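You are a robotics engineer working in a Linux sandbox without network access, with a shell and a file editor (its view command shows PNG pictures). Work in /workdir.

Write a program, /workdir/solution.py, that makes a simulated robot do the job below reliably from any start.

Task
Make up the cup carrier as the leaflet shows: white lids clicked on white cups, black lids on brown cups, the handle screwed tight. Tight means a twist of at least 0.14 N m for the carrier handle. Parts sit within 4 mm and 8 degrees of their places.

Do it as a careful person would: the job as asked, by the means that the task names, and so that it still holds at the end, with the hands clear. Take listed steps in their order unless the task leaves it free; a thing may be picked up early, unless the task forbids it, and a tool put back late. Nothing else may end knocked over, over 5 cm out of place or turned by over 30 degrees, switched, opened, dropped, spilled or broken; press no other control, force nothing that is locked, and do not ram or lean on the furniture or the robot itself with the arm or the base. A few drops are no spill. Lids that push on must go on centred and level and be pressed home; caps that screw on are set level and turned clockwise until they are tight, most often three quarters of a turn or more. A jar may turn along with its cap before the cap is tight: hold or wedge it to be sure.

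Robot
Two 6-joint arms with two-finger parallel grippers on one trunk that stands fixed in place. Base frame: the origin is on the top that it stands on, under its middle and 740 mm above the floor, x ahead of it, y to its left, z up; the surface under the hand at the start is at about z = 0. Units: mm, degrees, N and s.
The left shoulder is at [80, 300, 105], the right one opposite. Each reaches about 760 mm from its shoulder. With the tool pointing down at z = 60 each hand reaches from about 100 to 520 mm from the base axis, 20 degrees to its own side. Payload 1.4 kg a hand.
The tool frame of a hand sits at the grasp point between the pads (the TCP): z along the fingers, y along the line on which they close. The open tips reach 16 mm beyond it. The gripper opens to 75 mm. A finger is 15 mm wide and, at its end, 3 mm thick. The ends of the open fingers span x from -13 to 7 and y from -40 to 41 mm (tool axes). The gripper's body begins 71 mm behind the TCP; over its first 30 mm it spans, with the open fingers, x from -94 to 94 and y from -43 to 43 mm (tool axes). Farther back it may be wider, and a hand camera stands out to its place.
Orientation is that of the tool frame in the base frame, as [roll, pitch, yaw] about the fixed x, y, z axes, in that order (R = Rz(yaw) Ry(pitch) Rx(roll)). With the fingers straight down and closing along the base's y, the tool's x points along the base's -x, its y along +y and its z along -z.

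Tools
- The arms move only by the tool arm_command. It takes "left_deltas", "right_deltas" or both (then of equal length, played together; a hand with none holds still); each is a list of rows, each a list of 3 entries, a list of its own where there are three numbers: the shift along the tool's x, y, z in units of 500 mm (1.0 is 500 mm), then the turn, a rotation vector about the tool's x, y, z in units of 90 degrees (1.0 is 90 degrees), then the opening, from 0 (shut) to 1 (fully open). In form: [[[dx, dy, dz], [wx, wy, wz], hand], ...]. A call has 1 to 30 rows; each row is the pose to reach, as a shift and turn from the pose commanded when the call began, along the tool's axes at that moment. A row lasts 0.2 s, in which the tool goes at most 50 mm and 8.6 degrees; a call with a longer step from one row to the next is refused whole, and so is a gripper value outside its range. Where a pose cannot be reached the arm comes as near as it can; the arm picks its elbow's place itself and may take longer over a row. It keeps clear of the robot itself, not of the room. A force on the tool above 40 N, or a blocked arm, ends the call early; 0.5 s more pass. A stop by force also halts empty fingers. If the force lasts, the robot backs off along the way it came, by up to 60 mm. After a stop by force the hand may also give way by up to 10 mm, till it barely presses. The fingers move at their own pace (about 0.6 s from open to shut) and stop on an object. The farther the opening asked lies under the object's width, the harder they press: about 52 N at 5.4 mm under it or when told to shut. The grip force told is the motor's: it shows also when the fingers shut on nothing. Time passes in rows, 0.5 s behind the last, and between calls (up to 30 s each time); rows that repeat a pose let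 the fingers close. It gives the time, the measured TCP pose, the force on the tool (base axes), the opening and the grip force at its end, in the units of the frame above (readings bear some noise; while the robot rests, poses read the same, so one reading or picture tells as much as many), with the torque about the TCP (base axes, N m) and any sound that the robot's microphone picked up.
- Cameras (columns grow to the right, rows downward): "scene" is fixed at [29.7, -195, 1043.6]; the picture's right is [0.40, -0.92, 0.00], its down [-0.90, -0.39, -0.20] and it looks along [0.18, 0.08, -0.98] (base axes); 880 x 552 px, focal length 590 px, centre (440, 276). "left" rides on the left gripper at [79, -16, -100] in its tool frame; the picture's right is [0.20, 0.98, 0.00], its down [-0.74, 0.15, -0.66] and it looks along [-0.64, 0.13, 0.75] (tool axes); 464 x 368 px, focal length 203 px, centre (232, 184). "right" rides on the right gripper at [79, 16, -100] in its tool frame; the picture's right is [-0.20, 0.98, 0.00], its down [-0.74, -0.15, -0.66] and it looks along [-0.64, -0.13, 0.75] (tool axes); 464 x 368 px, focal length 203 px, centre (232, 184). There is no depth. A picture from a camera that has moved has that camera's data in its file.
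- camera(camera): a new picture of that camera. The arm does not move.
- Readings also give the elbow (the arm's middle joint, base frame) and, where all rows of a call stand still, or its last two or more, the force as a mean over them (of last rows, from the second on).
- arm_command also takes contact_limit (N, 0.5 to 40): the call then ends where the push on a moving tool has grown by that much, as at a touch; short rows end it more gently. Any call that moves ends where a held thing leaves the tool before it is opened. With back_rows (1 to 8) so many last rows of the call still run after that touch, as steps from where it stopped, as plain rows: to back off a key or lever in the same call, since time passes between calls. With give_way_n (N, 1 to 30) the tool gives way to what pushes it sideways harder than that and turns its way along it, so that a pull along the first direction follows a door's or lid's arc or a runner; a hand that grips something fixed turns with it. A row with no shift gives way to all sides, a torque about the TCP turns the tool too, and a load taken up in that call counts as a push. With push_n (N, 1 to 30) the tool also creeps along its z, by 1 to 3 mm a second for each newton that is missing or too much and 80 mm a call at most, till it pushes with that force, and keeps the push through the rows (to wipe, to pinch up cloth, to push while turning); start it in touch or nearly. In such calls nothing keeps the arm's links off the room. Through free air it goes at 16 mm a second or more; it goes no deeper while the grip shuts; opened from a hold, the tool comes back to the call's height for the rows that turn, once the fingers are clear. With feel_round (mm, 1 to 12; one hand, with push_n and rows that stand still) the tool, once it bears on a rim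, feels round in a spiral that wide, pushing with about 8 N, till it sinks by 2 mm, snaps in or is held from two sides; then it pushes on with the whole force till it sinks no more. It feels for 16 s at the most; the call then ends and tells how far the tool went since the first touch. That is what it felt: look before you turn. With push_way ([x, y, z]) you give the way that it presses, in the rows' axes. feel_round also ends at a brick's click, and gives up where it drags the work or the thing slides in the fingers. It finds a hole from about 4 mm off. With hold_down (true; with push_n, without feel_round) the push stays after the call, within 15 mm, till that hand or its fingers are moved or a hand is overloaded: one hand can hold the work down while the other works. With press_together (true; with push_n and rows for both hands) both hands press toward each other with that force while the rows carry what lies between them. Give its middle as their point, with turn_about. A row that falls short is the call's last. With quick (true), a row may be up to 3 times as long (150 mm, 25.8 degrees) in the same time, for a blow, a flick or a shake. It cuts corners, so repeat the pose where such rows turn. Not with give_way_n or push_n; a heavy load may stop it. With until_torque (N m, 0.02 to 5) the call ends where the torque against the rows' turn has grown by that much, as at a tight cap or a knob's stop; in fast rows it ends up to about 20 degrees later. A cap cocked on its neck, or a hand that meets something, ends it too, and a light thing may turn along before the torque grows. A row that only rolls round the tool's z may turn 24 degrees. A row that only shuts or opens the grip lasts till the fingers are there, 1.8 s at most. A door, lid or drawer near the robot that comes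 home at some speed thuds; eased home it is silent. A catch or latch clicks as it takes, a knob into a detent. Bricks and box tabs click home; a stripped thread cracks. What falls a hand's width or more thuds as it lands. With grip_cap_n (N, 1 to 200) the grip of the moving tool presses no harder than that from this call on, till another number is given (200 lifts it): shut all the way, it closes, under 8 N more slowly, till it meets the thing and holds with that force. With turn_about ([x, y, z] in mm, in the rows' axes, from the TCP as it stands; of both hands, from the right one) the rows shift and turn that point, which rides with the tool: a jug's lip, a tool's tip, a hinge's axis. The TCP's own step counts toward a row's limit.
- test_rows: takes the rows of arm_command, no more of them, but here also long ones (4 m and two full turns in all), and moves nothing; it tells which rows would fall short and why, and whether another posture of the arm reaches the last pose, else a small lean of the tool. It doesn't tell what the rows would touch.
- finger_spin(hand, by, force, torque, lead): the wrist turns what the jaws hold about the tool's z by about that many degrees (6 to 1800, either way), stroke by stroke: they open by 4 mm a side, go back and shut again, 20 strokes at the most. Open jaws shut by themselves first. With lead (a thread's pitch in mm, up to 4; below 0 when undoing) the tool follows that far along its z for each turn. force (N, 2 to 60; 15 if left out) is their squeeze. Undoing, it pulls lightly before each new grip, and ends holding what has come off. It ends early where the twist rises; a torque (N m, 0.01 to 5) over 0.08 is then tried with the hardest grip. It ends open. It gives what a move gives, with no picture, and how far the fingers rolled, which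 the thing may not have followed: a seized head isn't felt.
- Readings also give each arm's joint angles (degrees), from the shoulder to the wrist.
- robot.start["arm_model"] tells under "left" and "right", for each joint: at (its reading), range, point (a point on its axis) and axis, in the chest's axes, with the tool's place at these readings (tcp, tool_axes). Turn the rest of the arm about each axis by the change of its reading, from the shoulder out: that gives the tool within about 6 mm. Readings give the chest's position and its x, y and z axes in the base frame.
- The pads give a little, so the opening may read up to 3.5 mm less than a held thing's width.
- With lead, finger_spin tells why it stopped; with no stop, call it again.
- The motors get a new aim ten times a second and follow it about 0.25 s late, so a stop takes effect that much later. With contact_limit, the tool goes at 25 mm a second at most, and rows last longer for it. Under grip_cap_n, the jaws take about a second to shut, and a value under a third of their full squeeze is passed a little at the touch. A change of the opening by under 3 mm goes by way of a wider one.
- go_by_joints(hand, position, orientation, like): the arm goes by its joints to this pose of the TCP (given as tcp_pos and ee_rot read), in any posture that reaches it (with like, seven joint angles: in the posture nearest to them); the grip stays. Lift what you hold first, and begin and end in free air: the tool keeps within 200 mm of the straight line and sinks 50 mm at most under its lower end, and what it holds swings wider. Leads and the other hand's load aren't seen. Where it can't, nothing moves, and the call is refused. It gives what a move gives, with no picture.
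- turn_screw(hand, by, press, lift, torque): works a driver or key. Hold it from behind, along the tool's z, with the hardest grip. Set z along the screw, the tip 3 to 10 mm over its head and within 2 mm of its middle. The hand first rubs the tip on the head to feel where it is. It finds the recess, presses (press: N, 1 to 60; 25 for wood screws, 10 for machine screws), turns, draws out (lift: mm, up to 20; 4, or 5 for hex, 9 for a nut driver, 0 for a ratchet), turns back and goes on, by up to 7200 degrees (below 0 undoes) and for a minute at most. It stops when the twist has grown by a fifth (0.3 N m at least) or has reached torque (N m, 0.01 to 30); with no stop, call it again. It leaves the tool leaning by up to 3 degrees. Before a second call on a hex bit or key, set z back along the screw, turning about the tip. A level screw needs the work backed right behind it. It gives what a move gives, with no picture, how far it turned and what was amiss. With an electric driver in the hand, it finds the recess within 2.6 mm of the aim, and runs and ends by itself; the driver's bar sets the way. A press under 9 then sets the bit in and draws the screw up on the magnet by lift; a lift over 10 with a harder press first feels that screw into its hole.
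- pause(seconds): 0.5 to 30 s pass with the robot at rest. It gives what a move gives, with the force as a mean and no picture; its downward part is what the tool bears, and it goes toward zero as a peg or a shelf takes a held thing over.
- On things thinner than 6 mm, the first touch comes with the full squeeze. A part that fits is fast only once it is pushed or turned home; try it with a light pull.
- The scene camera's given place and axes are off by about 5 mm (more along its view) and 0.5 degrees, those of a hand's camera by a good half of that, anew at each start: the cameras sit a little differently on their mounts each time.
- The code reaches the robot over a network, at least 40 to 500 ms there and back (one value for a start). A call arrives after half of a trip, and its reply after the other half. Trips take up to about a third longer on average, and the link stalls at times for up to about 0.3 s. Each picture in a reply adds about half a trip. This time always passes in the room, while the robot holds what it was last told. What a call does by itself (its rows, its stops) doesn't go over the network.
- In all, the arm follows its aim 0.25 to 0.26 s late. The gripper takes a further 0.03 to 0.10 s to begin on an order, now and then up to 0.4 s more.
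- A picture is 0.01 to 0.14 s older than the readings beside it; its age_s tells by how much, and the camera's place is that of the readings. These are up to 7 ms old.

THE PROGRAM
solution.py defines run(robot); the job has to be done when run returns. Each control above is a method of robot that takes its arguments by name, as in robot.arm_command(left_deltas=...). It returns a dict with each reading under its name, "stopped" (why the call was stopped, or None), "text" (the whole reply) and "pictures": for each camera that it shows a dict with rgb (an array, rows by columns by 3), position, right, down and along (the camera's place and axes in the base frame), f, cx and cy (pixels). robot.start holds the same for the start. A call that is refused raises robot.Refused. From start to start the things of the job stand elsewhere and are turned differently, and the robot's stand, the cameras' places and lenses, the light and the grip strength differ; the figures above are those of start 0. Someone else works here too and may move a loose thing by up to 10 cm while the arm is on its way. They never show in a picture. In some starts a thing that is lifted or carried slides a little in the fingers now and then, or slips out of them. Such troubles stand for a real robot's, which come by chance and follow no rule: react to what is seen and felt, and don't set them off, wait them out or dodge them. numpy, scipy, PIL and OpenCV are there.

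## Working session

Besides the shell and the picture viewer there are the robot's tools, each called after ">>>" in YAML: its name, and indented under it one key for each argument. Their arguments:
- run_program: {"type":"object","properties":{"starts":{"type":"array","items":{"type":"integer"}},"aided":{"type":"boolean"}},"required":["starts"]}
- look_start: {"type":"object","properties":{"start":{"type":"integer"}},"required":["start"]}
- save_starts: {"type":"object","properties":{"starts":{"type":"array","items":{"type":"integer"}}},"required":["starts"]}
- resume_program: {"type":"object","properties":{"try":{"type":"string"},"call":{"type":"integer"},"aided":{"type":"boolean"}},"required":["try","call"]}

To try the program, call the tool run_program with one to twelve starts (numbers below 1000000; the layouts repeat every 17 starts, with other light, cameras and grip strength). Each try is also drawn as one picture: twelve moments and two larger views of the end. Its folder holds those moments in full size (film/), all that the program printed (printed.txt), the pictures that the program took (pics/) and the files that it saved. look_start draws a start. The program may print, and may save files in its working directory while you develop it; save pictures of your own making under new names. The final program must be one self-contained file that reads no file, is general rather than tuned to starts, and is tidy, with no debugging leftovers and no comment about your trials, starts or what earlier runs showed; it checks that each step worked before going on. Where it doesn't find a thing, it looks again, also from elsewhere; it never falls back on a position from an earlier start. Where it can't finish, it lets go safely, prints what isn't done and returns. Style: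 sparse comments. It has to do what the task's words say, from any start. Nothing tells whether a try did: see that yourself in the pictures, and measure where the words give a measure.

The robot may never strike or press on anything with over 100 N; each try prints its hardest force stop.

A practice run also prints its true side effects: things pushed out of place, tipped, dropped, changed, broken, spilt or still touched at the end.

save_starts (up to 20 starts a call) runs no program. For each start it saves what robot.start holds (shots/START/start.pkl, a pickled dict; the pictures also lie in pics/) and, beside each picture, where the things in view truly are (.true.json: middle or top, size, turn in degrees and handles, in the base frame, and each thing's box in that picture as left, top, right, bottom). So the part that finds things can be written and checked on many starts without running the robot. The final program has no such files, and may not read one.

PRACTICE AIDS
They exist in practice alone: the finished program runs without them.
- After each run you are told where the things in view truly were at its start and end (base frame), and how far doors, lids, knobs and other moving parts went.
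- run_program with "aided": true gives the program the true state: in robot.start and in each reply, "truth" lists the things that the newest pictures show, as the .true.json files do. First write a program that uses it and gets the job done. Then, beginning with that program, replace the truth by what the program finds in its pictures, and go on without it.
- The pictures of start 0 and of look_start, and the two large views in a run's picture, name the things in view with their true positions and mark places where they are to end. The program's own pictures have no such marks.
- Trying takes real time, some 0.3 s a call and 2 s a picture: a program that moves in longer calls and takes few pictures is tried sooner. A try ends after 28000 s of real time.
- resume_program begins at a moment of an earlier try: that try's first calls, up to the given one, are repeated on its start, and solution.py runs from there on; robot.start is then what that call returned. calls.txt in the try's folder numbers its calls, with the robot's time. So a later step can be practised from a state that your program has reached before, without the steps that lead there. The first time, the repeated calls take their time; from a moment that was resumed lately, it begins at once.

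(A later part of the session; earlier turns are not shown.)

```bash
cd /workdir; cat src/e_scene.py
```

```text
WANTED = {CARRIER: 1, CUP: 4, WHITE_LID: 2, BLACK_LID: 2, BLOCK: 1, HANDLE: 1}
# The leans and rolls at which each part can rest on the table.
RESTS = {CUP: [(0, 0), (180, 0), (82, 0)], WHITE_LID: [(0, 0), (180, 0)], BLACK_LID: [(0, 0), (180, 0)],
         HANDLE: [(0, 0), (88, 0), (77, 90)], BLOCK: [(0, 0)]}


def resting(shape, lean, yaw, roll=0):
    R = rot("z", yaw) @ rot("x", lean) @ rot("z", roll)
    return pose(R, -(shape.points @ R[2]).min() * UP)


def settled(thing):
    """The pose that a thing takes when it is let go on the table."""
    lean = min((lean for lean, roll in RESTS[thing.shape] if not roll), key=lambda lean: abs(lean - thing.lean))
    T = resting(thing.shape, lean, heading(thing.pose[:, 2]) + 90 if lean % 180 else heading(thing.pose[:, 0]))
    return shifted(T, (thing.middle - apply(T, thing.shape.middle)) * [1, 1, 0])


def search(view, probes, spots, yaws):
    """The level pose at which probes (points, colour) best meet their colours, and how well."""
    def scores(xy, yaw):
        total = 1.0
        for points, colour in probes:
            uv = view.project(points @ rot("z", yaw).T + np.c_[xy, 0 * xy[:, 0]][:, None])
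            shown = view.shows(uv)
            total = total * (sample(view.maps[colour], uv) * shown).sum(1) / (shown.sum(1) * 0.8 + len(points) * 0.2)
        return total ** (1 / len(probes))

    for step in (4.0, 1.5, 0.0):
        table = np.array([scores(spots, yaw) for yaw in yaws])
        i, j = np.unravel_index(table.argmax(), table.shape)
        best = pose(rot("z", yaws[i]), [*spots[j], 0])
        spots = spots[j] + step * np.mgrid[-4:5, -4:5].reshape(2, -1).T
        yaws = yaws[i] + step / 2 * np.arange(-3, 4)
    return best, table.max()


def grid(step):
    return np.mgrid[-100:900:step, -800:800:step].reshape(2, -1).T.astype(float)


class World:
    def __init__(self, robot):
        self.robot = robot
        self.belief = Belief()
        self.arms = {side: Arm(self, side) for side in ("left", "right")}
        self.fixed = [Thing(MAST, pose())] + [Thing(ARM_FOOT, pose(p=a.chain.foot)) for a in self.arms.values()]
        self.things = []
        self.table = None
        self.searching = True
        self.greens = dict.fromkeys(("scene", "left", "right"), np.array([115, 140, 115], np.float32))
        given = View(robot.start["pictures"].get("scene") or robot.camera(camera="scene")["pictures"]["scene"],
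                     self.greens["scene"]).given
        self.scene_eye = self.belief.add(Thing(EYE, given), (5, 5, 8, 0.5, 0.5, 0.5))

    def all(self, shape):
        return [t for t in self.things if t.shape is shape]

    def add(self, shape, T, spread=FAR_OFF):
        self.things.append(self.belief.add(Thing(shape, T), spread))
        return self.things[-1]

    def put(self, thing, T, parent, spread):
        thing.state, thing.parent = (T if parent is None else inv(parent.pose) @ T), parent
        self.belief.loosen(thing, spread, keep=0.0)

    def forget(self, thing):
        for t in [t for t in self.things if thing in (t, t.parent)]:
            self.things.remove(t)
            self.belief.drop(t)

    @contextmanager
    def without(self, thing):
        things, self.things = self.things, [t for t in self.things if t is not thing]
        yield
        self.things = things

    def unknown_height(self):
        """How high something may stand that has not been found yet."""
        return 115 if self.searching and not self.complete() else 0

    def inside_table(self, xy):
        """Distance from the table's edge, positive on it."""
        return -(xy @ self.table.equations[:, :2].T + self.table.equations[:, 2]).max(-1)

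    def picture(self, camera):
        view = View(self.robot.camera(camera=camera)["pictures"][camera], self.greens[camera])
        self.greens[camera] = view.table
        own = self.arms.get(camera)
        view.eye = HandEye(own.chain, own.q + own.play) if own else self.scene_eye
        view.pose = view.eye.pose
        for arm in self.arms.values():
            if arm is own:
                for part in both_fingers(FINGER_TIP, arm.gap) + both_fingers(FINGER_ROOT, arm.gap) + [PALM]:
                    view.paint(view.clear, apply(arm.pose, part), 0)
            else:
                for ball in np.vstack(arm.balls(arm.q, arm.gap)[:3]):
                    view.paint(view.clear, ball[:3] + (ball[3] + 12) * COMPASS, 0)
        view.clear = cv2.erode(view.clear, np.ones((7, 7), np.uint8))
        view.free = view.clear.copy()
        for held in filter(None, (arm.held for arm in self.arms.values())):
            view.paint(view.free, apply(held.pose, held.shape.points), 0)
        return view

    def unhidden(self, view, thing, points):
        world, eye = apply(thing.pose, points), view.pose[:3, 3]
        shown = view.shows(view.project(world))
        rays = unit(world - eye)
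        for other in self.things + self.fixed:
            if other is thing or not shown.any():
                continue
            back = inv(other.pose)
            touching = other is thing.parent or other.parent is thing
            for solid in other.shape.solids:
                to_middle = apply(other.pose, solid.middle) - eye
                near = shown & (norm(np.cross(rays, to_middle)) < solid.radius + 3)
                if near.any():
                    ends = apply(back, world[near] - 2 * rays[near])
                    shown[near] = solid.entry(apply(back, eye), ends, 0.8 if touching else 2.0) > 1
        return shown

    def visible(self, view, thing):
        """The part of a thing's outline that nothing hides, and its share of the whole."""
        points, normals, colours = view.outline(thing.shape, thing.pose @ thing.dent)
        points = apply(thing.dent, points)
        shown = self.unhidden(view, thing, points)
        return points[shown], normals[shown], colours[shown], shown.sum() / max(len(shown), 1)

    def look(self, camera, first=(), only=False):
        view = self.picture(camera)
        arm = self.arms.get(camera)
        if arm and not arm.calibrated and arm.gap > OPEN - 2:
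            self.see_fingers(view, arm)
        self.take_in(view, first, only)
        return view

    def take_in(self, view, first=(), only=False):
        """Fits the known things to a picture; each gets a verdict: seen, hidden, missed or gone."""
        rest = sorted(self.things, key=lambda t: (t.shape is not CARRIER, norm(t.middle - view.pose[:3, 3])))
        things = dict.fromkeys(list(first) + ([] if only else rest))
        for thing in things:
            thing.verdict = self.refit(view, thing, thing.freedom)
        steady = any(t.verdict == "seen" and (t.fitted or t.shape is CARRIER) for t in things)
        for thing in things:
            if thing.fitted and steady and thing.verdict == "missed":
                thing.verdict = "hidden"
            thing.credit = min(2, thing.credit + {"seen": 2, "hidden": 0, "missed": -1, "gone": -3}[thing.verdict])
        draw(self, view)  # dev

    def refit(self, view, thing, spreads):
        points, _, _, share = self.visible(view, thing)
        if share < (0.15 if thing.shape is CARRIER else 0.3) or len(points) < 20:
            return "hidden"
        spreads = spreads if share > 0.4 or len(points) > 100 else spreads[:1]
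        if self.belief.fit(view, thing, lambda: self.visible(view, thing)[:3], spreads):
            if thing.shape is CUP:
                self.read_colour(view, thing)
            return "seen"
        inner = view.project(apply(thing.pose, 0.7 * thing.shape.middle + 0.3 * points))
        bare = sample(view.maps["table"], inner) * view.shows(inner)
        return "hidden" if share < 0.5 else "gone" if bare.mean() > 0.7 else "missed"

    def see_fingers(self, view, arm):
        """Finds from the open fingertips how the camera sits on the hand."""
        for points in both_fingers(FINGER_TIP, OPEN):
            finger = Thing(Shape("finger", [Solid(points, "black")], (0, 0, 0)), pose(), arm)

            def tip():
                parts = view.outline(finger.shape, finger.pose)
                return [part[parts[0][:, 2] > -12] for part in parts]

            self.belief.fit(view, finger, tip, [RIGID], 0.72)

    def read_colour(self, view, cup):
        eye = apply(inv(cup.pose), view.pose[:3, 3])
        wall = apply(cup.dent, lathe((21.5, 22), (23, 35), (24, 44)))
        facing = (unit(unit(wall * [1, 1, 0]) - 0.15 * UP) * unit(eye - wall)).sum(1) > 0.2
        brown = sample(view.maps["brown"], view.project(apply(cup.pose, wall)))[facing & self.unhidden(view, cup, wall)]
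        cup.brownness += (2 * brown - 1).sum() * view.f / norm(eye) / len(wall)

    def colour(self, thing):
        """A cup whose side has hardly been seen has the colour that the others leave over."""
        if thing.shape is not CUP:
            return thing.shape.solids[0].colour
        others = sum(np.tanh(5 * cup.brownness) for cup in self.all(CUP) if cup is not thing)
        return "tan" if thing.brownness > 0.05 * others else "white"

    def find_room(self, view):
        """Finds the table's outline, the leaflet and the wall behind it."""
        green = cv2.morphologyEx((view.maps["table"] > 0.7).astype(np.uint8), cv2.MORPH_OPEN, np.ones((9, 9), np.uint8))
        spots = view.on_plane(np.argwhere(green[::3, ::3])[:, ::-1] * 3.0, 0)[:, :2]
        self.table = ConvexHull(spots[norm(spots) < 1300])
        sheet = np.array([[1, 0, 0], [0, 0.5, 0.866]])
        across = np.linspace(-200, 200, 17)
        probes = [
            (np.array([(x, s) for x in across for s in (7, 285)] + [(x, s) for x in (-203, 203) for s in (40, 80, 130)])
             @ sheet, "white"),
            (np.array([(x, -12, 0) for x in across] + [(x, y, 0) for x in (-225, 225) for y in (0, 8, 16)]), "table"),
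            (np.array([(-155, 193), (-185, 178), (-135, 168), (-175, 212), (-120, 210), (50, 45), (20, 52), (80, 55),
                       (151, 65), (151, 100), (151, 30), (115, 65), (188, 65)]) @ sheet, "brown")]
        spots = grid(12)
        T, score = search(view, probes, spots[(self.inside_table(spots) > 60) & (np.abs(spots[:, 1]) < 400)
                                              & (spots[:, 0] > 200)], np.arange(-180.0, 1, 5))
        note("leaflet", apply(T, [0, 96.5, 0]), heading(T[:, 0]), score)  # dev
        if score < 0.5:
            return False
        corners = np.c_[self.table.points, np.zeros(len(self.table.points))][self.table.vertices]
        sides = np.roll(corners, 1, 0) - corners
        R = rot("z", max(heading(T[:, 0]) + np.arange(-13, 14), key=lambda yaw: norm(sides) @ np.exp(
            -(wrap(heading(sides.T) - yaw, 90) / 3) ** 2)))
        balls = np.vstack([np.vstack(arm.balls(arm.q, arm.gap)) for arm in self.arms.values()])
        free = np.r_[np.vstack([corners, apply(T, LEAFLET.points)]) @ R[:, 1], balls @ [*R[:, 1], 1]]
        self.fixed[3:] = [Thing(LEAFLET, T), Thing(WALL, pose(R, free.max() * R[:, 1]))]
        return True

    def find_carrier(self, view):
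        rings = [np.vstack([circle(28.5, CARRIER_TOP, 12) + at for at, c in WELLS if c == colour])
                 for colour in ("white", "tan")]
        deck = np.array([(x, y, CARRIER_TOP) for x in (-76, -41, 0, 41, 76) for y in (-76, -41, 0, 41, 76)
                         if abs(x) != abs(y) or abs(x) == 76])
        old = self.all(CARRIER)
        loaded = any(t.parent in old for t in self.things)
        probes = [(deck, "brown"), (deck[np.abs(deck).max(1) == 76] * [1.2, 1.2, 1], "table"), (rings[0], "white")]
        spots = grid(7)
        uv = view.project(np.c_[spots, np.full(len(spots), CARRIER_TOP)])
        spots = spots[(sample(cv2.blur(view.maps["brown"], (41, 41)), uv) > 0.25) & (self.inside_table(spots) > 60)
                      & ((uv > 0) & (uv < view.size)).all(1)]
        if not len(spots):
            return False
        T, score = search(view, probes + [(rings[1], "tan")] * (not loaded), spots, np.arange(0.0, 180, 7.5))
        note("carrier", T[:3, 3], heading(T[:, 0]), score)  # dev
        if score < 0.5:
            return False
        carrier = old[0] if old else self.add(CARRIER, T)
        before = self.belief.save()
        self.put(carrier, T if T[:3, 0] @ carrier.pose[:3, 0] > 0 else T @ pose(rot("z", 180)), None, FAR_OFF)
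        if self.belief.fit(view, carrier, lambda: self.visible(view, carrier)[:3], [RIGID], reach=6):
            carrier.credit = 2
            return True
        self.belief.restore(before, view)
        if not old:
            self.forget(carrier)
        return False

    def lacking(self):
        return [shape for shape, count in WANTED.items() if len(self.all(shape)) < count]

    def complete(self):
        return set(self.lacking()) <= {BLOCK}


# ---------------------------------------------------------------- finding loose parts

class Clues:
    """What a picture shows that the known things don't explain, as evidence for and against each material."""

    def __init__(self, world, view):
        self.view, view.pose = view, view.eye.pose
        uv = np.mgrid[:view.size[0], :view.size[1]].T.astype(float)
        self.rays = np.concatenate([(uv - view.centre) / view.f, np.ones_like(uv[..., :1])], -1)
        self.depth = np.full(view.clear.shape, 3000, np.float32)
        self.explained = np.ones_like(view.clear)
        view.paint(self.explained, world.table.points[world.table.vertices] @ np.eye(2, 3), 0)
        self.explained = np.maximum(self.explained, view.maps["table"])
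        self.explain(*[t for t in world.things + world.fixed if t.shape is not WALL and t.freedom is not HELD])

    def explain(self, *things):
        view = self.view
        view.pose = view.eye.pose
        for thing in things:
            back = inv(thing.pose) @ view.pose
            for solid in thing.shape.solids:
                patch = np.zeros_like(view.clear)
                view.paint(patch, apply(thing.pose, solid.points), 1)
                depth = np.full_like(self.depth, np.inf)
                depth[patch > 0] = 3000 * solid.entry(back[:3, 3], apply(back, 3000 * self.rays[patch > 0]), 1)
                if not thing.shape.skins:
                    depth = cv2.erode(depth, np.ones((13, 13), np.uint8))
                fits = view.maps.get("brown" if thing.shape is CARRIER else solid.colour, np.ones_like(patch)).copy()
                for middle, _, _, _ in thing.shape.rings[::2]:
                    for arc in zip(*[np.roll(circle(r, n=12), k, 0) for r in (25, 33) for k in (0, 1)]):
                        view.paint(fits, apply(thing.pose, middle + arc), 1)
                self.explained = np.where(depth < self.depth, np.maximum(fits, view.maps["table"]), self.explained)
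                self.depth = np.minimum(depth, self.depth)
        known = self.explained
        self.maps = {name: view.free * (m * (1.1 - known) - (1 - m) * (0.3 + 0.7 * known)) for name, m in view.maps.items()}
        self.maps["steel"] = np.maximum(self.maps["white"], -0.15)

    def at(self, material, points):
        """The evidence at points in space, and how much it counts: nothing where they are hidden."""
        view = self.view
        p = (points - view.pose[:3, 3].astype(np.float32)) @ view.pose[:3, :3].astype(np.float32)
        uv = view.pixels(p)
        shown = view.shows(uv) & (p[..., 2] > 20) & (p[..., 2] < sample(self.depth, uv) + 4)
        return sample(self.maps[material], uv), shown * view.f / np.maximum(p[..., 2], view.f)


class Finder:
    """Finds parts as the poses at which their surfaces gather the most evidence from all pictures together."""

    def __init__(self, world, views, hints=()):
        self.world, self.views, self.hints = world, views, hints
        self.carrier = world.all(CARRIER)[0]
        self.clues, self.found = [], {}
        self.rng = np.random.default_rng(len(views))

    def peaks(self, shape):
        """Points near the table or the known things at which the pictures agree on a part's colour, best first."""
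        spots = grid(9)[self.world.inside_table(grid(9)) > 5]
        points = np.vstack([np.c_[spots, np.full(len(spots), z)] for z in range(10, 150 if shape is HANDLE else 105, 10)])
        room = np.min([t.distance(points) for t in self.world.things + self.world.fixed], axis=0)
        points = points[(room > 0) & (np.minimum(room, points[:, 2]) < max(36, shape.middle[2] + 1))]
        total, count = np.zeros(len(points)), np.full(len(points), 0.5)
        for clue in self.clues:
            around = circle(5 if shape is HANDLE else 11, n=4) @ clue.view.pose[:3, :3].T
            values, weights = clue.at(shape.solids[0].colour, (points[:, None] + around).astype(np.float32))
            total += (values * weights).mean(1)
            count += weights.mean(1)
        scores = total / count
        while scores.max() > 0.12:
            yield points[scores.argmax()]
            scores[norm(points - points[scores.argmax()]) < 40] = 0

    def weigh(self, shape, poses, clues):
        """For each pose, the evidence that a part gathers there and the most that it could."""
        total, most = np.zeros((2, len(poses)))
        R, at = np.swapaxes(poses[:, :3, :3], 1, 2), poses[:, None, :3, 3]
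        for material, (points, normals) in shape.skins.items():
            points = (points @ R + at).astype(np.float32)
            # Upright steel mirrors the table and can't be told from it.
            telling = norm(R[:, 2:, :2]) if material == "steel" else 1
            for clue in clues:
                facing = unit(clue.view.pose[:3, 3] - points.mean(1, keepdims=True)) @ poses[:, :3, :3] @ normals.T
                values, weights = clue.at(material, points)
                weights = weights * telling * np.maximum(facing[:, 0], 0)
                total += (values * weights).sum(1)
                most += weights.sum(1)
        body = shape.body @ R + at
        heavy = body[:, norm(shape.body - shape.middle) < 52][:, ::-2]
        near = [t for t in self.world.things + self.world.fixed if t.distance(heavy[0]).min() < 40]
        sunk = np.min([heavy[..., 2] - 10] + [t.distance(heavy - 10 * UP) for t in near], axis=(0, 2))
        afloat = ramp(sunk, -4, 14) * ((poses[:, 2, 2] < 0.98) | (shape is not HANDLE))
        return total - most * (0.5 * afloat + ramp(body[..., 2].min(1), -1, -40)), most

    def climb(self, shape, poses, spread, clues):
        for scale in (1, 1, 0.7, 0.5, 0.35, 0.25, 0.15, 0):
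            totals = self.weigh(shape, poses, clues)[0]
            poses = np.tile(poses[np.argsort(-totals)[:10]], (12 if spread[2] else 5, 1, 1))
            steps = scale * self.rng.normal(size=(len(poses), 6)) * spread * (np.arange(len(poses)) >= 10)[:, None]
            R = Rotation.from_rotvec(steps[:, 3:], degrees=True).as_matrix() @ poses[:, :3, :3]
            poses = pose(R, poses[:, :3, 3] + steps[:, :3] + (poses[:, :3, :3] - R) @ shape.middle)
        return totals.max(), poses[0]

    def guesses(self, shape, point, tumbled):
        """The best poses of a part near a point: one for each way to rest on the table, and one at any angle."""
        clues = [c for c in self.clues if c.at("thing", point + 25 * COMPASS)[1].any()]
        rests = []
        for lean, roll in RESTS[shape] if tumbled or shape.name == "lid" else [(0, 0)]:
            tries = pose(rot("z", np.arange(0, 360, 6))) @ resting(shape, lean, 0, roll)
            aside = point - tries[:, :3, :3] @ shape.middle + self.rng.normal(0, 5, (len(tries), 3))
            total, T = self.climb(shape, shifted(tries, aside * [1, 1, 0]), (7, 7, 0, 0, 0, 12), clues)
            rests.append(T)
            if self.carrier.distance(np.r_[apply(T, shape.middle)[:2], 10]) > 0:
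                yield total * (0.94 if lean else 1), shape, T, True
        if tumbled and shape is not BLOCK:
            R = Rotation.random(1500 if shape is HANDLE else 300, random_state=1).as_matrix()
            tries = np.vstack([rests, pose(R, point - R @ shape.middle + self.rng.normal(0, 4, (len(R), 3)))])
            for half in (tries[:, 2, 2] > 0, tries[:, 2, 2] < 0.3):
                total, T = self.climb(shape, tries[half], (5, 5, 5, 12, 12, 12), clues)
                yield 0.85 * total, shape, T, False

    def try_out(self, shapes, least, tumbled):
        """Takes the guesses at these parts that the colours and the edges in the pictures bear out best."""
        world = self.world
        self.clues = [Clues(world, view) for view in self.views]
        queue = [(np.inf, t.shape, t.pose, t.plain, False) for t in self.hints if t.shape in shapes]
        queue += [(np.inf, CUP, self.carrier.pose @ pose(p=at + CARRIER_FLOOR * UP), True, False)
                  for at, _ in WELLS if CUP in shapes]
        queue += [(*guess, False) for shape in shapes
                  for point in itertools.islice(self.peaks(shape), 2 + 2 * (WANTED[shape] - len(world.all(shape))))
                  for guess in self.guesses(shape, point, tumbled)]
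        while queue:
            queue.sort(key=lambda guess: guess[0])
            _, shape, T, plain, rated = queue.pop()
            total, most = np.ravel(self.weigh(shape, T[None], self.clues))
            note("   cand", shape.name, apply(T, shape.middle), int(angle_between(T[:3, 2], UP)), plain, _, int(total), total / (most + 1)) if VERBOSE and total > 0.2 * most else None  # dev
            if shape not in world.lacking() or total < least * most + 200:
                continue
            thing = world.add(shape, T, (4, 4, 0.15, 0.15, 0.15, 5) if plain else (3, 3, 3, 4, 4, 4))
            before, verdicts, qualities = world.belief.save(), [], [0.7]
            for view in self.views:
                view.pose = view.eye.pose
                verdicts.append(world.refit(view, thing, [RIGID]))
                qualities += [thing.quality] * (verdicts[-1] != "hidden")
            seen, missed = verdicts.count("seen"), verdicts.count("missed") + 3 * verdicts.count("gone")
            likely = seen + (shape is BLOCK) > missed * (1.1 - total / most / 2 if tumbled else 2.5)
            worth = total * (np.mean(qualities) / 0.9) ** 2
            if likely and (rated or not queue or worth > queue[-1][0]):
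                note("  found", shape.name, thing.middle, int(thing.lean), plain, total / most, "".join(v[0] for v in verdicts if v != "hidden"), np.mean(qualities))  # dev
                thing.credit, thing.plain = 2, plain
                self.found[thing] = plain and total > 0.5 * most and seen > max(3 * missed, 1) and np.mean(qualities) > 0.73
                for clue in self.clues:
                    clue.explain(thing)
                continue
            if likely:
                queue.append((worth, shape, T, plain, True))
            world.belief.restore(before, self.views[0])
            world.forget(thing)
            for view in self.views:
                view.pose = view.eye.pose

    def discover(self):
        """Adds the parts that are lacking and to be seen; returns those of them that are in doubt."""
        for shape in [] if self.hints else self.world.lacking():
            self.try_out([shape], 0.62, False)
        count = -1
        while self.world.lacking() and len(self.found) > count:
            count = len(self.found)
            self.try_out(self.world.lacking(), 0.25, True)
        return [thing for thing, sure in self.found.items() if not sure and thing.shape is not BLOCK]
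```

```bash
cd /workdir; cat src/f_arm.py src/g_plan.py
```

```text
# ---------------------------------------------------------------- moving

TABLE = "table"
OPEN = 75.0
BACKLASH = np.array([0.16, 0, 0, 0, 0.04, 0.04])
STIFFNESS = np.array([80.0, 80.0, 80.0, 10.0, 10.0, 10.0])


class Setback(Exception):
    """A step did not work out; the job takes stock and tries again."""


class Stuck(Setback):
    """There seems to be no way on."""


def line(a, b, step=2.5):
    return np.linspace(a, b, 2 + int(np.abs(b - a).max() / step))


def rows_reached(text, count):
    short = re.search(r"(?:fall short|out of reach)\D*row (\d+)", text)
    return int(short[1]) - 1 if short else count


class Arm:
    def __init__(self, world, side):
        self.world, self.side = world, side
        self.chain = Chain(side, world.robot.start["arm_model"][side])
        world.belief.add(self.chain, self.chain.spread)
        self.q = self.chain.angles(world.robot.start[side + "_joint angles"])
        self.play = np.zeros(6)
        self.read(world.robot.start)
        self.aim = self.q.copy()
        self.opening = min(self.gap, OPEN)
        self.friction = np.array([0.22, 0.5, 0.45, 0.35, 0.4, 0.4])
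        self.sag = np.zeros(6)
        self.push = 0.0
        self.heard = ""
        self.held = self.hold = None
        self.barred = []
        self.calibrated = self.adrift = False

    @property
    def pose(self):
        return self.chain.tool(self.q + self.play)

    def sway(self):
        return [(self.chain.span, self.chain.sway(self.q + self.play, False))]

    def read(self, reply):
        R = Rotation.from_euler("xyz", reply[self.side + "_ee_rot"], degrees=True).as_matrix()
        q = self.chain.angles(reply[self.side + "_joint angles"])
        finer = self.chain.solve(pose(R, reply[self.side + "_tcp_pos"]), False)
        q = finer if np.abs(finer - q).max() < 0.5 else q
        keep = np.exp(-np.abs(q - self.q).max() / 15)
        self.world.belief.loosen(self.chain, self.chain.slop * np.sqrt(1 - keep ** 2), keep)
        self.play = np.clip(self.play - (q - self.q), -BACKLASH, BACKLASH)
        self.q, self.reply = q, reply
        self.gap = reply[self.side + "_opening"]
        self.force = np.array(reply.get(self.side + "_mean force", reply[self.side + "_force"]))
        self.torque = np.array(reply[self.side + "_torque"])

    def rows(self, aims):
        steps = inv(self.chain.tool(self.aim, False)) @ self.chain.tool(aims, False)
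        return {self.side + "_deltas": [[(D[:3, 3] / 500).round(7).tolist(), (turn_of(D) / 90).round(7).tolist(),
                                         float(self.opening / OPEN)] for D in steps]}

    def ask(self, aims):
        """What the robot has to say against these aims."""
        try:
            return self.world.robot.test_rows(**self.rows(aims))["text"]
        except self.world.robot.Refused:
            return ""

    def allowed(self, tool):
        """Whether the robot will go to a pose that is close to its own body."""
        hand = apply(tool, [0 * UP, -TOOL])
        if min(norm((hand - t.at)[:, :2]).min() for t in self.world.fixed if t.shape in (MAST, ARM_FOOT)) > 240:
            return True
        return "no clear posture" not in self.ask(np.linspace(self.aim, self.chain.solve(shifted(tool, -6 * UP)), 8))

    def send(self, aims, **options):
        """Plays joint aims as rows; returns why the robot stopped early, if it did."""
        for first in range(0, len(aims), 28):
            some = np.array(aims[first:first + 28], float)
            reply = self.world.robot.arm_command(**self.rows(some), **options)
            self.read(reply)
            self.heard += str(reply.get("heard") or "")
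            extra(reply); keep('stiff', aim=some[-1], q=self.q, f=self.force, t=self.torque, sag=self.sag, fr=self.friction)  # dev
            done = rows_reached(reply["text"], len(some))
            self.aim = np.vstack([self.aim, some])[done]
            if reply["stopped"]:
                self.aim, self.push, self.adrift = self.q + self.sag, 0.0, True
                return reply["stopped"]
            if done < len(some):
                self.barred.append(self.q + np.clip(some[-1] - self.aim, -4, 4))
                self.adrift = True
                return "out of reach"
        return None

    def give(self, q, push):
        """How far the soft joints must be overdriven for the tool to push straight down."""
        frames = self.chain.frames(q)
        at = frames[-1][..., :3, 3]
        torques = [(F[..., :3, "xyz".index(a)] * np.cross(UP, at - F[..., :3, 3])).sum(-1) * push / 1000
                   for F, a in zip(frames, JOINT_AXES)]
        return np.degrees(np.stack(torques, -1) / STIFFNESS)

    def in_range(self, aims):
        return np.clip(aims, self.chain.low - [0, 0, 4, 0, 0, 0] + 0.1, self.chain.high - 0.1)

    def follow(self, path, speed=28.0, free=True, push=0.0, **options):
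        """Goes along joint postures, easing in and out and leading each joint by its friction."""
        path = np.vstack([line(a, b, 1.0) for a, b in zip([self.q, *path], path)])
        T = self.chain.tool(path, False)
        turn = np.degrees(norm(np.diff(T[:, :3, :3], axis=0).reshape(-1, 9)) / np.sqrt(2))
        run = np.r_[0, np.cumsum(np.maximum(norm(np.diff(T[:, :3, 3], axis=0)), 6 * turn) + 1e-6)]
        t = np.linspace(0, 1, 3 + int(1.3 * run[-1] / speed))
        at = run[-1] * (0.2 * t + 0.8 * (3 * t ** 2 - 2 * t ** 3))
        qs = np.array([np.interp(at, run, joint) for joint in path.T]).T
        lead = np.clip(np.diff(qs, axis=0) / 0.03, -1, 1)
        aims = qs[1:] + self.sag + lead * self.friction + self.give(qs[1:], self.push + t[1:] * (push - self.push))
        self.push = push
        aims = self.in_range(aims)
        stopped = self.send(np.vstack([line(self.aim, aims[0])[1:-1], aims, aims[-1], aims[-1]]), **options)
        if stopped and free:
            raise Setback(f"the {self.side} arm stopped: {stopped}")
        if free:
            miss = np.clip(path[-1] - self.q, -1, 1)
            self.sag = np.clip(self.sag + 0.35 * miss, -2, 2)
            self.friction = np.clip(self.friction + 0.15 * miss * lead[-1], 0.05, 1.5)
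        return stopped

    def straight(self, goal, start=None):
        """Postures along the straight way to a tool pose."""
        start = self.pose if start is None else start
        count = 2 + int(max(norm(goal[:3, 3] - start[:3, 3]) / 8, norm(turn_of(inv(start) @ goal)) / 4))
        return self.chain.solve(np.array([blend(start, goal, t) for t in np.linspace(0, 1, count)[1:]]))

    def glide(self, goal, speed=12.0, **options):
        path = self.straight(goal)
        if self.chain.slack(path).min() < -2:
            raise Setback(f"the {self.side} arm cannot reach that far")
        return self.follow(path - np.clip(self.play - (path - self.q), -BACKLASH, BACKLASH), speed, **options)

    def ease(self):
        self.follow([self.q], free=False)

    def rise(self, height):
        """Goes straight up as far as the wrist allows, and the rest of the way from the shoulder."""
        path = np.vstack([self.q, self.straight(shifted(self.pose, height * UP))])
        count = np.argmin(np.r_[True, self.chain.slack(path[1:]) > 0.5, False])
        rest = height * (len(path) - count) / (len(path) - 1) / norm(self.pose[:2, 3] - self.chain.foot[:2])
        self.follow([*path[1:count], path[count - 1] - [0, np.degrees(rest), 0, 0, 0, 0]], 12)

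    def off(self, goal, point):
        return apply(goal, point) - apply(self.pose, point)

    def settle(self, goal, point=(0, 0, 10), within=0.8):
        sag = self.sag
        for attempt in range(6):
            miss = norm(self.off(goal, point))
            note("   settle", attempt, miss) if attempt > 1 and miss > 1.5 else None  # dev
            if miss < within and norm(turn_of(inv(goal) @ self.pose)) < 1.2:
                return
            if miss > 5.5 and attempt > 1:
                self.sag = sag
                raise Setback(f"something is in the {self.side} hand's way")
            self.glide(goal)

    def grip(self, opening, force=200):
        self.opening = float(np.clip(opening, 0, OPEN))
        self.send([self.aim] * 2, grip_cap_n=force)
        for _ in range(4):
            before = self.gap
            if abs(self.gap - self.opening) < 1:
                return
            self.send([self.aim] * 2)
            if abs(self.gap - before) < 0.5:
                return

    def twist(self, count):
        """The torque about the vertical, as the mean of so many readings."""
        readings = [self.torque[2]]
        while len(readings) < count:
            self.send([self.aim])
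            readings.append(self.torque[2])
        return np.mean(readings)

    def feels(self, width):
        return max(width - 12, 4) < self.gap < width + 5

    def balls(self, q, gap):
        """Balls that cover the fingers, the rest of the hand, the links, and what is held."""
        frames = self.chain.frames(q)
        camera = CAMERA_BALLS * [1, self.chain.signs[0], 1, 1]
        links = np.concatenate([moved(frames[k], balls) for k, balls in LINK_BALLS.items()], -2)
        load = np.zeros((0, 4))
        if self.held:
            points = apply(self.held.state, self.held.shape.body)
            load = np.c_[points, np.ones(len(points))]
        return (moved(frames[-1], np.vstack(both_fingers(FINGER_BALLS, gap))),
                moved(frames[-1], np.vstack([PALM_BALLS, camera])), links, moved(frames[-1], load))

    def clearance(self, qs, gap=None, touching=()):
        """The least room around the arm at each posture; fingers and load need none from what is `touching`."""
        fingers, hand, links, load = self.balls(np.atleast_2d(qs), self.gap if gap is None else gap)
        balls = np.concatenate([hand + [0, 0, 0, 3], links[:, :-2] + [0, 0, 0, 6], fingers, load], 1)
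        body = balls.shape[1] - fingers.shape[1] - load.shape[1]
        room = balls[..., 2] - balls[..., 3]
        room[:, body:body + fingers.shape[1]] -= self.world.unknown_height()
        if TABLE in touching:
            room[:, body:] += 60 * (room[:, body:] > -0.3)
            room[:, body + fingers.shape[1]:] = 60
        if self.held:
            room[:, -1] = np.minimum(room[:, -1], self.world.inside_table(load[:, -1, :2]) / 3)
        room = np.minimum(room, 60)
        for thing in self.world.things + self.world.fixed:
            if thing is self.held:
                continue
            some = balls[:, :body + fingers.shape[1]] if thing in touching else balls
            p = apply(inv(thing.pose), some[..., :3])
            for solid in thing.shape.solids:
                near = np.nonzero(norm(p - solid.middle) - some[..., 3] < solid.radius + 60)
                apart = solid.distance(p[near]) - some[..., 3][near] - 6 * (thing.shape in (LEAFLET, WALL, MAST))
                room[near] = np.minimum(room[near], apart + 60 * ((thing in touching) & (near[1] >= body) & (apart > -2)))
        other = next(arm for arm in self.world.arms.values() if arm is not self)
        theirs = np.vstack(other.balls(other.q, other.gap)[1:3])[None] + [0, 0, 0, 25]
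        wrist = len(LINK_BALLS[3])
        pairs = ((balls[:, :body + 40:2], theirs), (np.concatenate([hand[:, -4:], fingers[:, ::5]], 1), links[:, wrist:]))
        gaps = [(norm(a[:, :, None, :3] - b[:, None, :, :3]) - a[:, :, None, 3] - b[:, None, :, 3]).min((1, 2))
                for a, b in pairs]
        gaps += [3 * norm((np.atleast_2d(qs) - q) * [1, 1, 1, 1, 1, 0.3]) - 20 for q in self.barred]
        return np.min([room.min(1), *gaps], axis=0)

    def rate(self, tools, gap, touching=(), lift=0.0):
        """How easily the arm takes each tool pose and those above it; minus infinity if it can't."""
        slack, room = np.full((2, len(tools)), 99.0)
        for height in dict.fromkeys((lift, lift / 2, 0.0)):
            q = self.chain.solve(shifted(tools, height * UP))
            slack = np.minimum(slack, self.chain.slack(q) + 2 * (height > 0))
            fit = (slack > 3) & (room > 3)
            if fit.any():
                room[fit] = np.minimum(room[fit], self.clearance(q[fit], gap, touching))
        score = -40 / np.maximum(slack, 1) - 60 / np.maximum(room, 1) - (q[:, 4] / 40) ** 2 - (q[:, 5] / 70) ** 2
        return np.where((slack > 3) & (room > 3), score, -np.inf)

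    def farthest(self, tools, touching, push):
        """The index of the last of these poses to which the arm can go, one after the other, while pushing."""
        count = np.argmin(np.r_[True, np.isfinite(self.rate(tools[1:], OPEN, touching)), False])
        path = self.chain.solve(tools[:count])
        reached = rows_reached(self.ask(self.in_range(path + self.give(path, push))), count)
        self.barred += list(path[reached:])
        return max(reached - 1, 0)

    def choose(self, tools, scores):
        """The index of the best of these poses that the robot allows; those that it doesn't are struck off."""
        while np.isfinite(scores.max()) and not self.allowed(tools[scores.argmax()]):
            scores[scores.argmax()] = -np.inf
        return scores.argmax()

    def route(self, goal):
        """Postures by which to reach another one through free air, or None."""
        ends = np.array([self.q, goal])
        ends_room, ends_at = self.clearance(ends), self.chain.tool(ends)[:, :3, 3]
        rng = np.random.default_rng(0)

        def clear(a, b, margin):
            qs = line(a, b, 2.0)
            away = norm(self.chain.tool(qs)[:, None, :3, 3] - ends_at)
            return (self.clearance(qs) >= np.minimum(margin, (ends_room - 2 + 0.15 * away).min(1))).all()

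        def raised(q, by, scatter=0.0):
            q = q + by * np.array([0, -1, -0.15, 0.4, 0, 0]) + scatter * rng.normal(size=6) * [1, 0.6, 0.8, 1, 1, 2]
            return np.clip(q, self.chain.low + 2, self.chain.high - 2)

        for margin in (28, 16, 8):
            options = [[]] + [[raised(q, by) for q in ends] for by in (6, 12, 20, 30, 45)]
            options += [[raised(q, rng.uniform(5, 45), 12) for q in ends] for _ in range(40)]
            for vias in options:
                path = [self.q, *vias, goal]
                if all(clear(a, b, margin) for a, b in zip(path, path[1:])):
                    return path[1:]
        return None

    def travel(self, goal):
        path = self.route(goal)
        if path is None:
            raise Setback(f"the {self.side} arm finds no free way")
        for q in path:
            self.anchor()
            self.follow([q])

    def anchor(self):
        """After a stop the robot's own aim is unknown; a move to a stated pose makes it known again."""
        if self.adrift and self.clearance(self.q)[0] > 15 and self.chain.slack(self.q) > 1:
            T = self.chain.tool(self.q, False)
            try:
                reply = self.world.robot.go_by_joints(
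                    hand=self.side, position=T[:3, 3].tolist(), like=self.reply[self.side + "_joint angles"],
                    orientation=Rotation.from_matrix(T[:3, :3]).as_euler("xyz", degrees=True).tolist())
            except self.world.robot.Refused as e:
                note("anchor refused", e)  # dev
                return
            self.aim, self.adrift = self.q, False
            self.read(reply)


# ---------------------------------------------------------------- choosing grasps

HOVER = 50.0
SPINS = pose(rot("z", np.arange(0.0, 360, 15)))
CUP_FORCE = 3
BAR_PAD = np.array([-1.0, 0, 4])


def leaning(azimuth, lean, pad, at):
    """Tool poses that close level, lean towards an azimuth and have a point of the pads at a place."""
    R = rot("z", azimuth) @ rot("y", 180 - np.asarray(lean))
    return pose(R, at - R @ pad)


def over(tool, floor=1.2, gap=0.0):
    """A tool pose, raised as far as its fingertips need to stay over a floor."""
    return shifted(tool, max(0, floor - apply(tool, np.vstack(both_fingers(FINGER_TIP, gap)))[:, 2].min()) * UP)


class Grip:
    """A way to hold a thing: the tool's pose in its frame, which may be spun about its axis."""

    def __init__(self, tool, width, force, cost=0.0, spins=True):
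        self.tool, self.width, self.force, self.cost, self.spins = tool, width, force, cost, spins
        self.opening = min(width + 24, OPEN)


def grips(shape, start):
    for lean in range(-90, 91, 5):
        cost = abs(lean - 10) / 10
        if shape is CUP:
            yield Grip(leaning(0, lean, (-1, 0, 2), 55.5 * UP), CUP_WIDTH, CUP_FORCE, cost)
        elif shape is HANDLE:
            yield Grip(leaning(0, lean, BAR_PAD, HANDLE.middle), 20, 200, cost)
            yield Grip(leaning(90, lean, (0, 0, 10.5), HANDLE.middle), 56, 200, cost + 2)
        elif abs(lean) < 50 or 0.1 < start[2, 2] < 0.9:
            yield Grip(over(leaning(0, lean, (0, 0, 13), 4 * UP)), 60, 20, cost)
    # Further ways to hold what has fallen over, so as to shift or turn it: spots on its round parts.
    spots = {CUP: [(55.5 * UP, 2, CUP_WIDTH), (14 * UP, 2, 43)],
             HANDLE: [(z * UP, 2, 10) for z in (60, 76, 44, 24)] + [((x, 0, BAR_HEIGHT), 0, 20) for x in (-19, 19)]}
    for rank, (spot, axis, width) in enumerate(spots.get(shape, [(3 * UP, 2, 60)]) if start[2, 2] < 0.7 else ()):
        for lean, turn in itertools.product(range(-45, 56, 10), range(0, 360, 30 if start[2, 2] < -0.9 else 180)):
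            pad = (-1, 0, 5) if shape is CUP else (0, 0, 12)
            tool = over(leaning(heading(start[:, axis]) + turn, lean, pad, apply(start, spot)))
            yield Grip(inv(start) @ tool, width, {CUP: CUP_FORCE, HANDLE: 200}.get(shape, 20),
                       9 + rank / 4 + abs(lean - 10) / 10, spins=False)


class Place:
    """Where a thing is to go: a spot on another thing, or a pose on the table."""

    def __init__(self, base, spot, lift=HOVER, turns=SPINS):
        self.base, self.spot, self.lift, self.turns = base, spot, lift, turns

    @property
    def at(self):
        return apply(self.base.pose, self.spot) if self.base else self.spot


def takes(arm, thing, start=None):
    """Each grip that an arm can get on a thing, the cheapest first, with its holds and how easy each is."""
    if arm.held is thing and start is None:
        yield arm.hold, inv(thing.state)[None], np.zeros(1)
        return
    start = thing.pose if start is None else start
    spins = SPINS[::12]
    if thing.shape is not HANDLE:
        spins = pose(rot("z", heading(start[2]))) @ (SPINS if start[2, 2] > 0.9 else spins)
    for grip in sorted(grips(thing.shape, start), key=lambda g: g.cost):
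        holds = spins @ grip.tool if grip.spins else grip.tool[None]
        ease = arm.rate(start @ holds, grip.opening, (thing, TABLE), HOVER)
        if np.isfinite(ease.max()):
            yield grip, holds, ease


class Plan:
    """The best way for an arm to take a thing to a place, if there is one."""

    def __init__(self, arm, thing, place, start=None, options=None):
        self.arm, self.thing, self.place, self.score = arm, thing, place, -np.inf
        goals = shifted(place.turns, place.at)
        for grip, holds, take in options or takes(arm, thing, start):
            if -grip.cost - 4 < self.score:
                break
            if take.max() - grip.cost <= self.score:
                continue
            gives = goals @ pose(rot("z", (thing.shape is not HANDLE) * (90 - heading(holds[0, :, 1])))) @ holds[0]
            give = arm.rate(gives, min(grip.width + 14, OPEN), (thing, TABLE, place.base), place.lift)
            if thing.shape is HANDLE and place.base:
                give = np.minimum(give, np.roll(give, 2))
            if take.max() + give.max() - grip.cost <= self.score:
                continue
            i = take.argmax() if arm.held is thing or start is not None else arm.choose(thing.pose @ holds, take)
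            j = arm.choose(gives, give)
            if take[i] + give[j] - grip.cost > self.score:
                self.score, self.grip = take[i] + give[j] - grip.cost, grip
                self.hold, self.goal, self.facing = holds[i], goals[j], gives[j]

    def __bool__(self):
        return bool(np.isfinite(self.score))

    def grasp(self, height):
        """The tool pose so far over the hold on the thing as it now lies."""
        return shifted(over(self.thing.pose @ self.hold, 0.6, self.grip.opening), height * UP)

    def tool(self, height):
        """The tool pose that has the thing, as it now lies in the hand, so far over its place."""
        held = self.thing.state
        tool = pose(aligning((self.facing @ held)[:3, 2], self.goal[:3, 2])) @ self.facing
        tool = shifted(tool, self.place.at + height * UP - (tool @ held)[:3, 3])
        return over(tool, CARRIER_TOP + 5 if self.place.base else 0, self.arm.gap)


def best_of(plans):
    return max(plans, key=lambda plan: plan.score, default=None)
```

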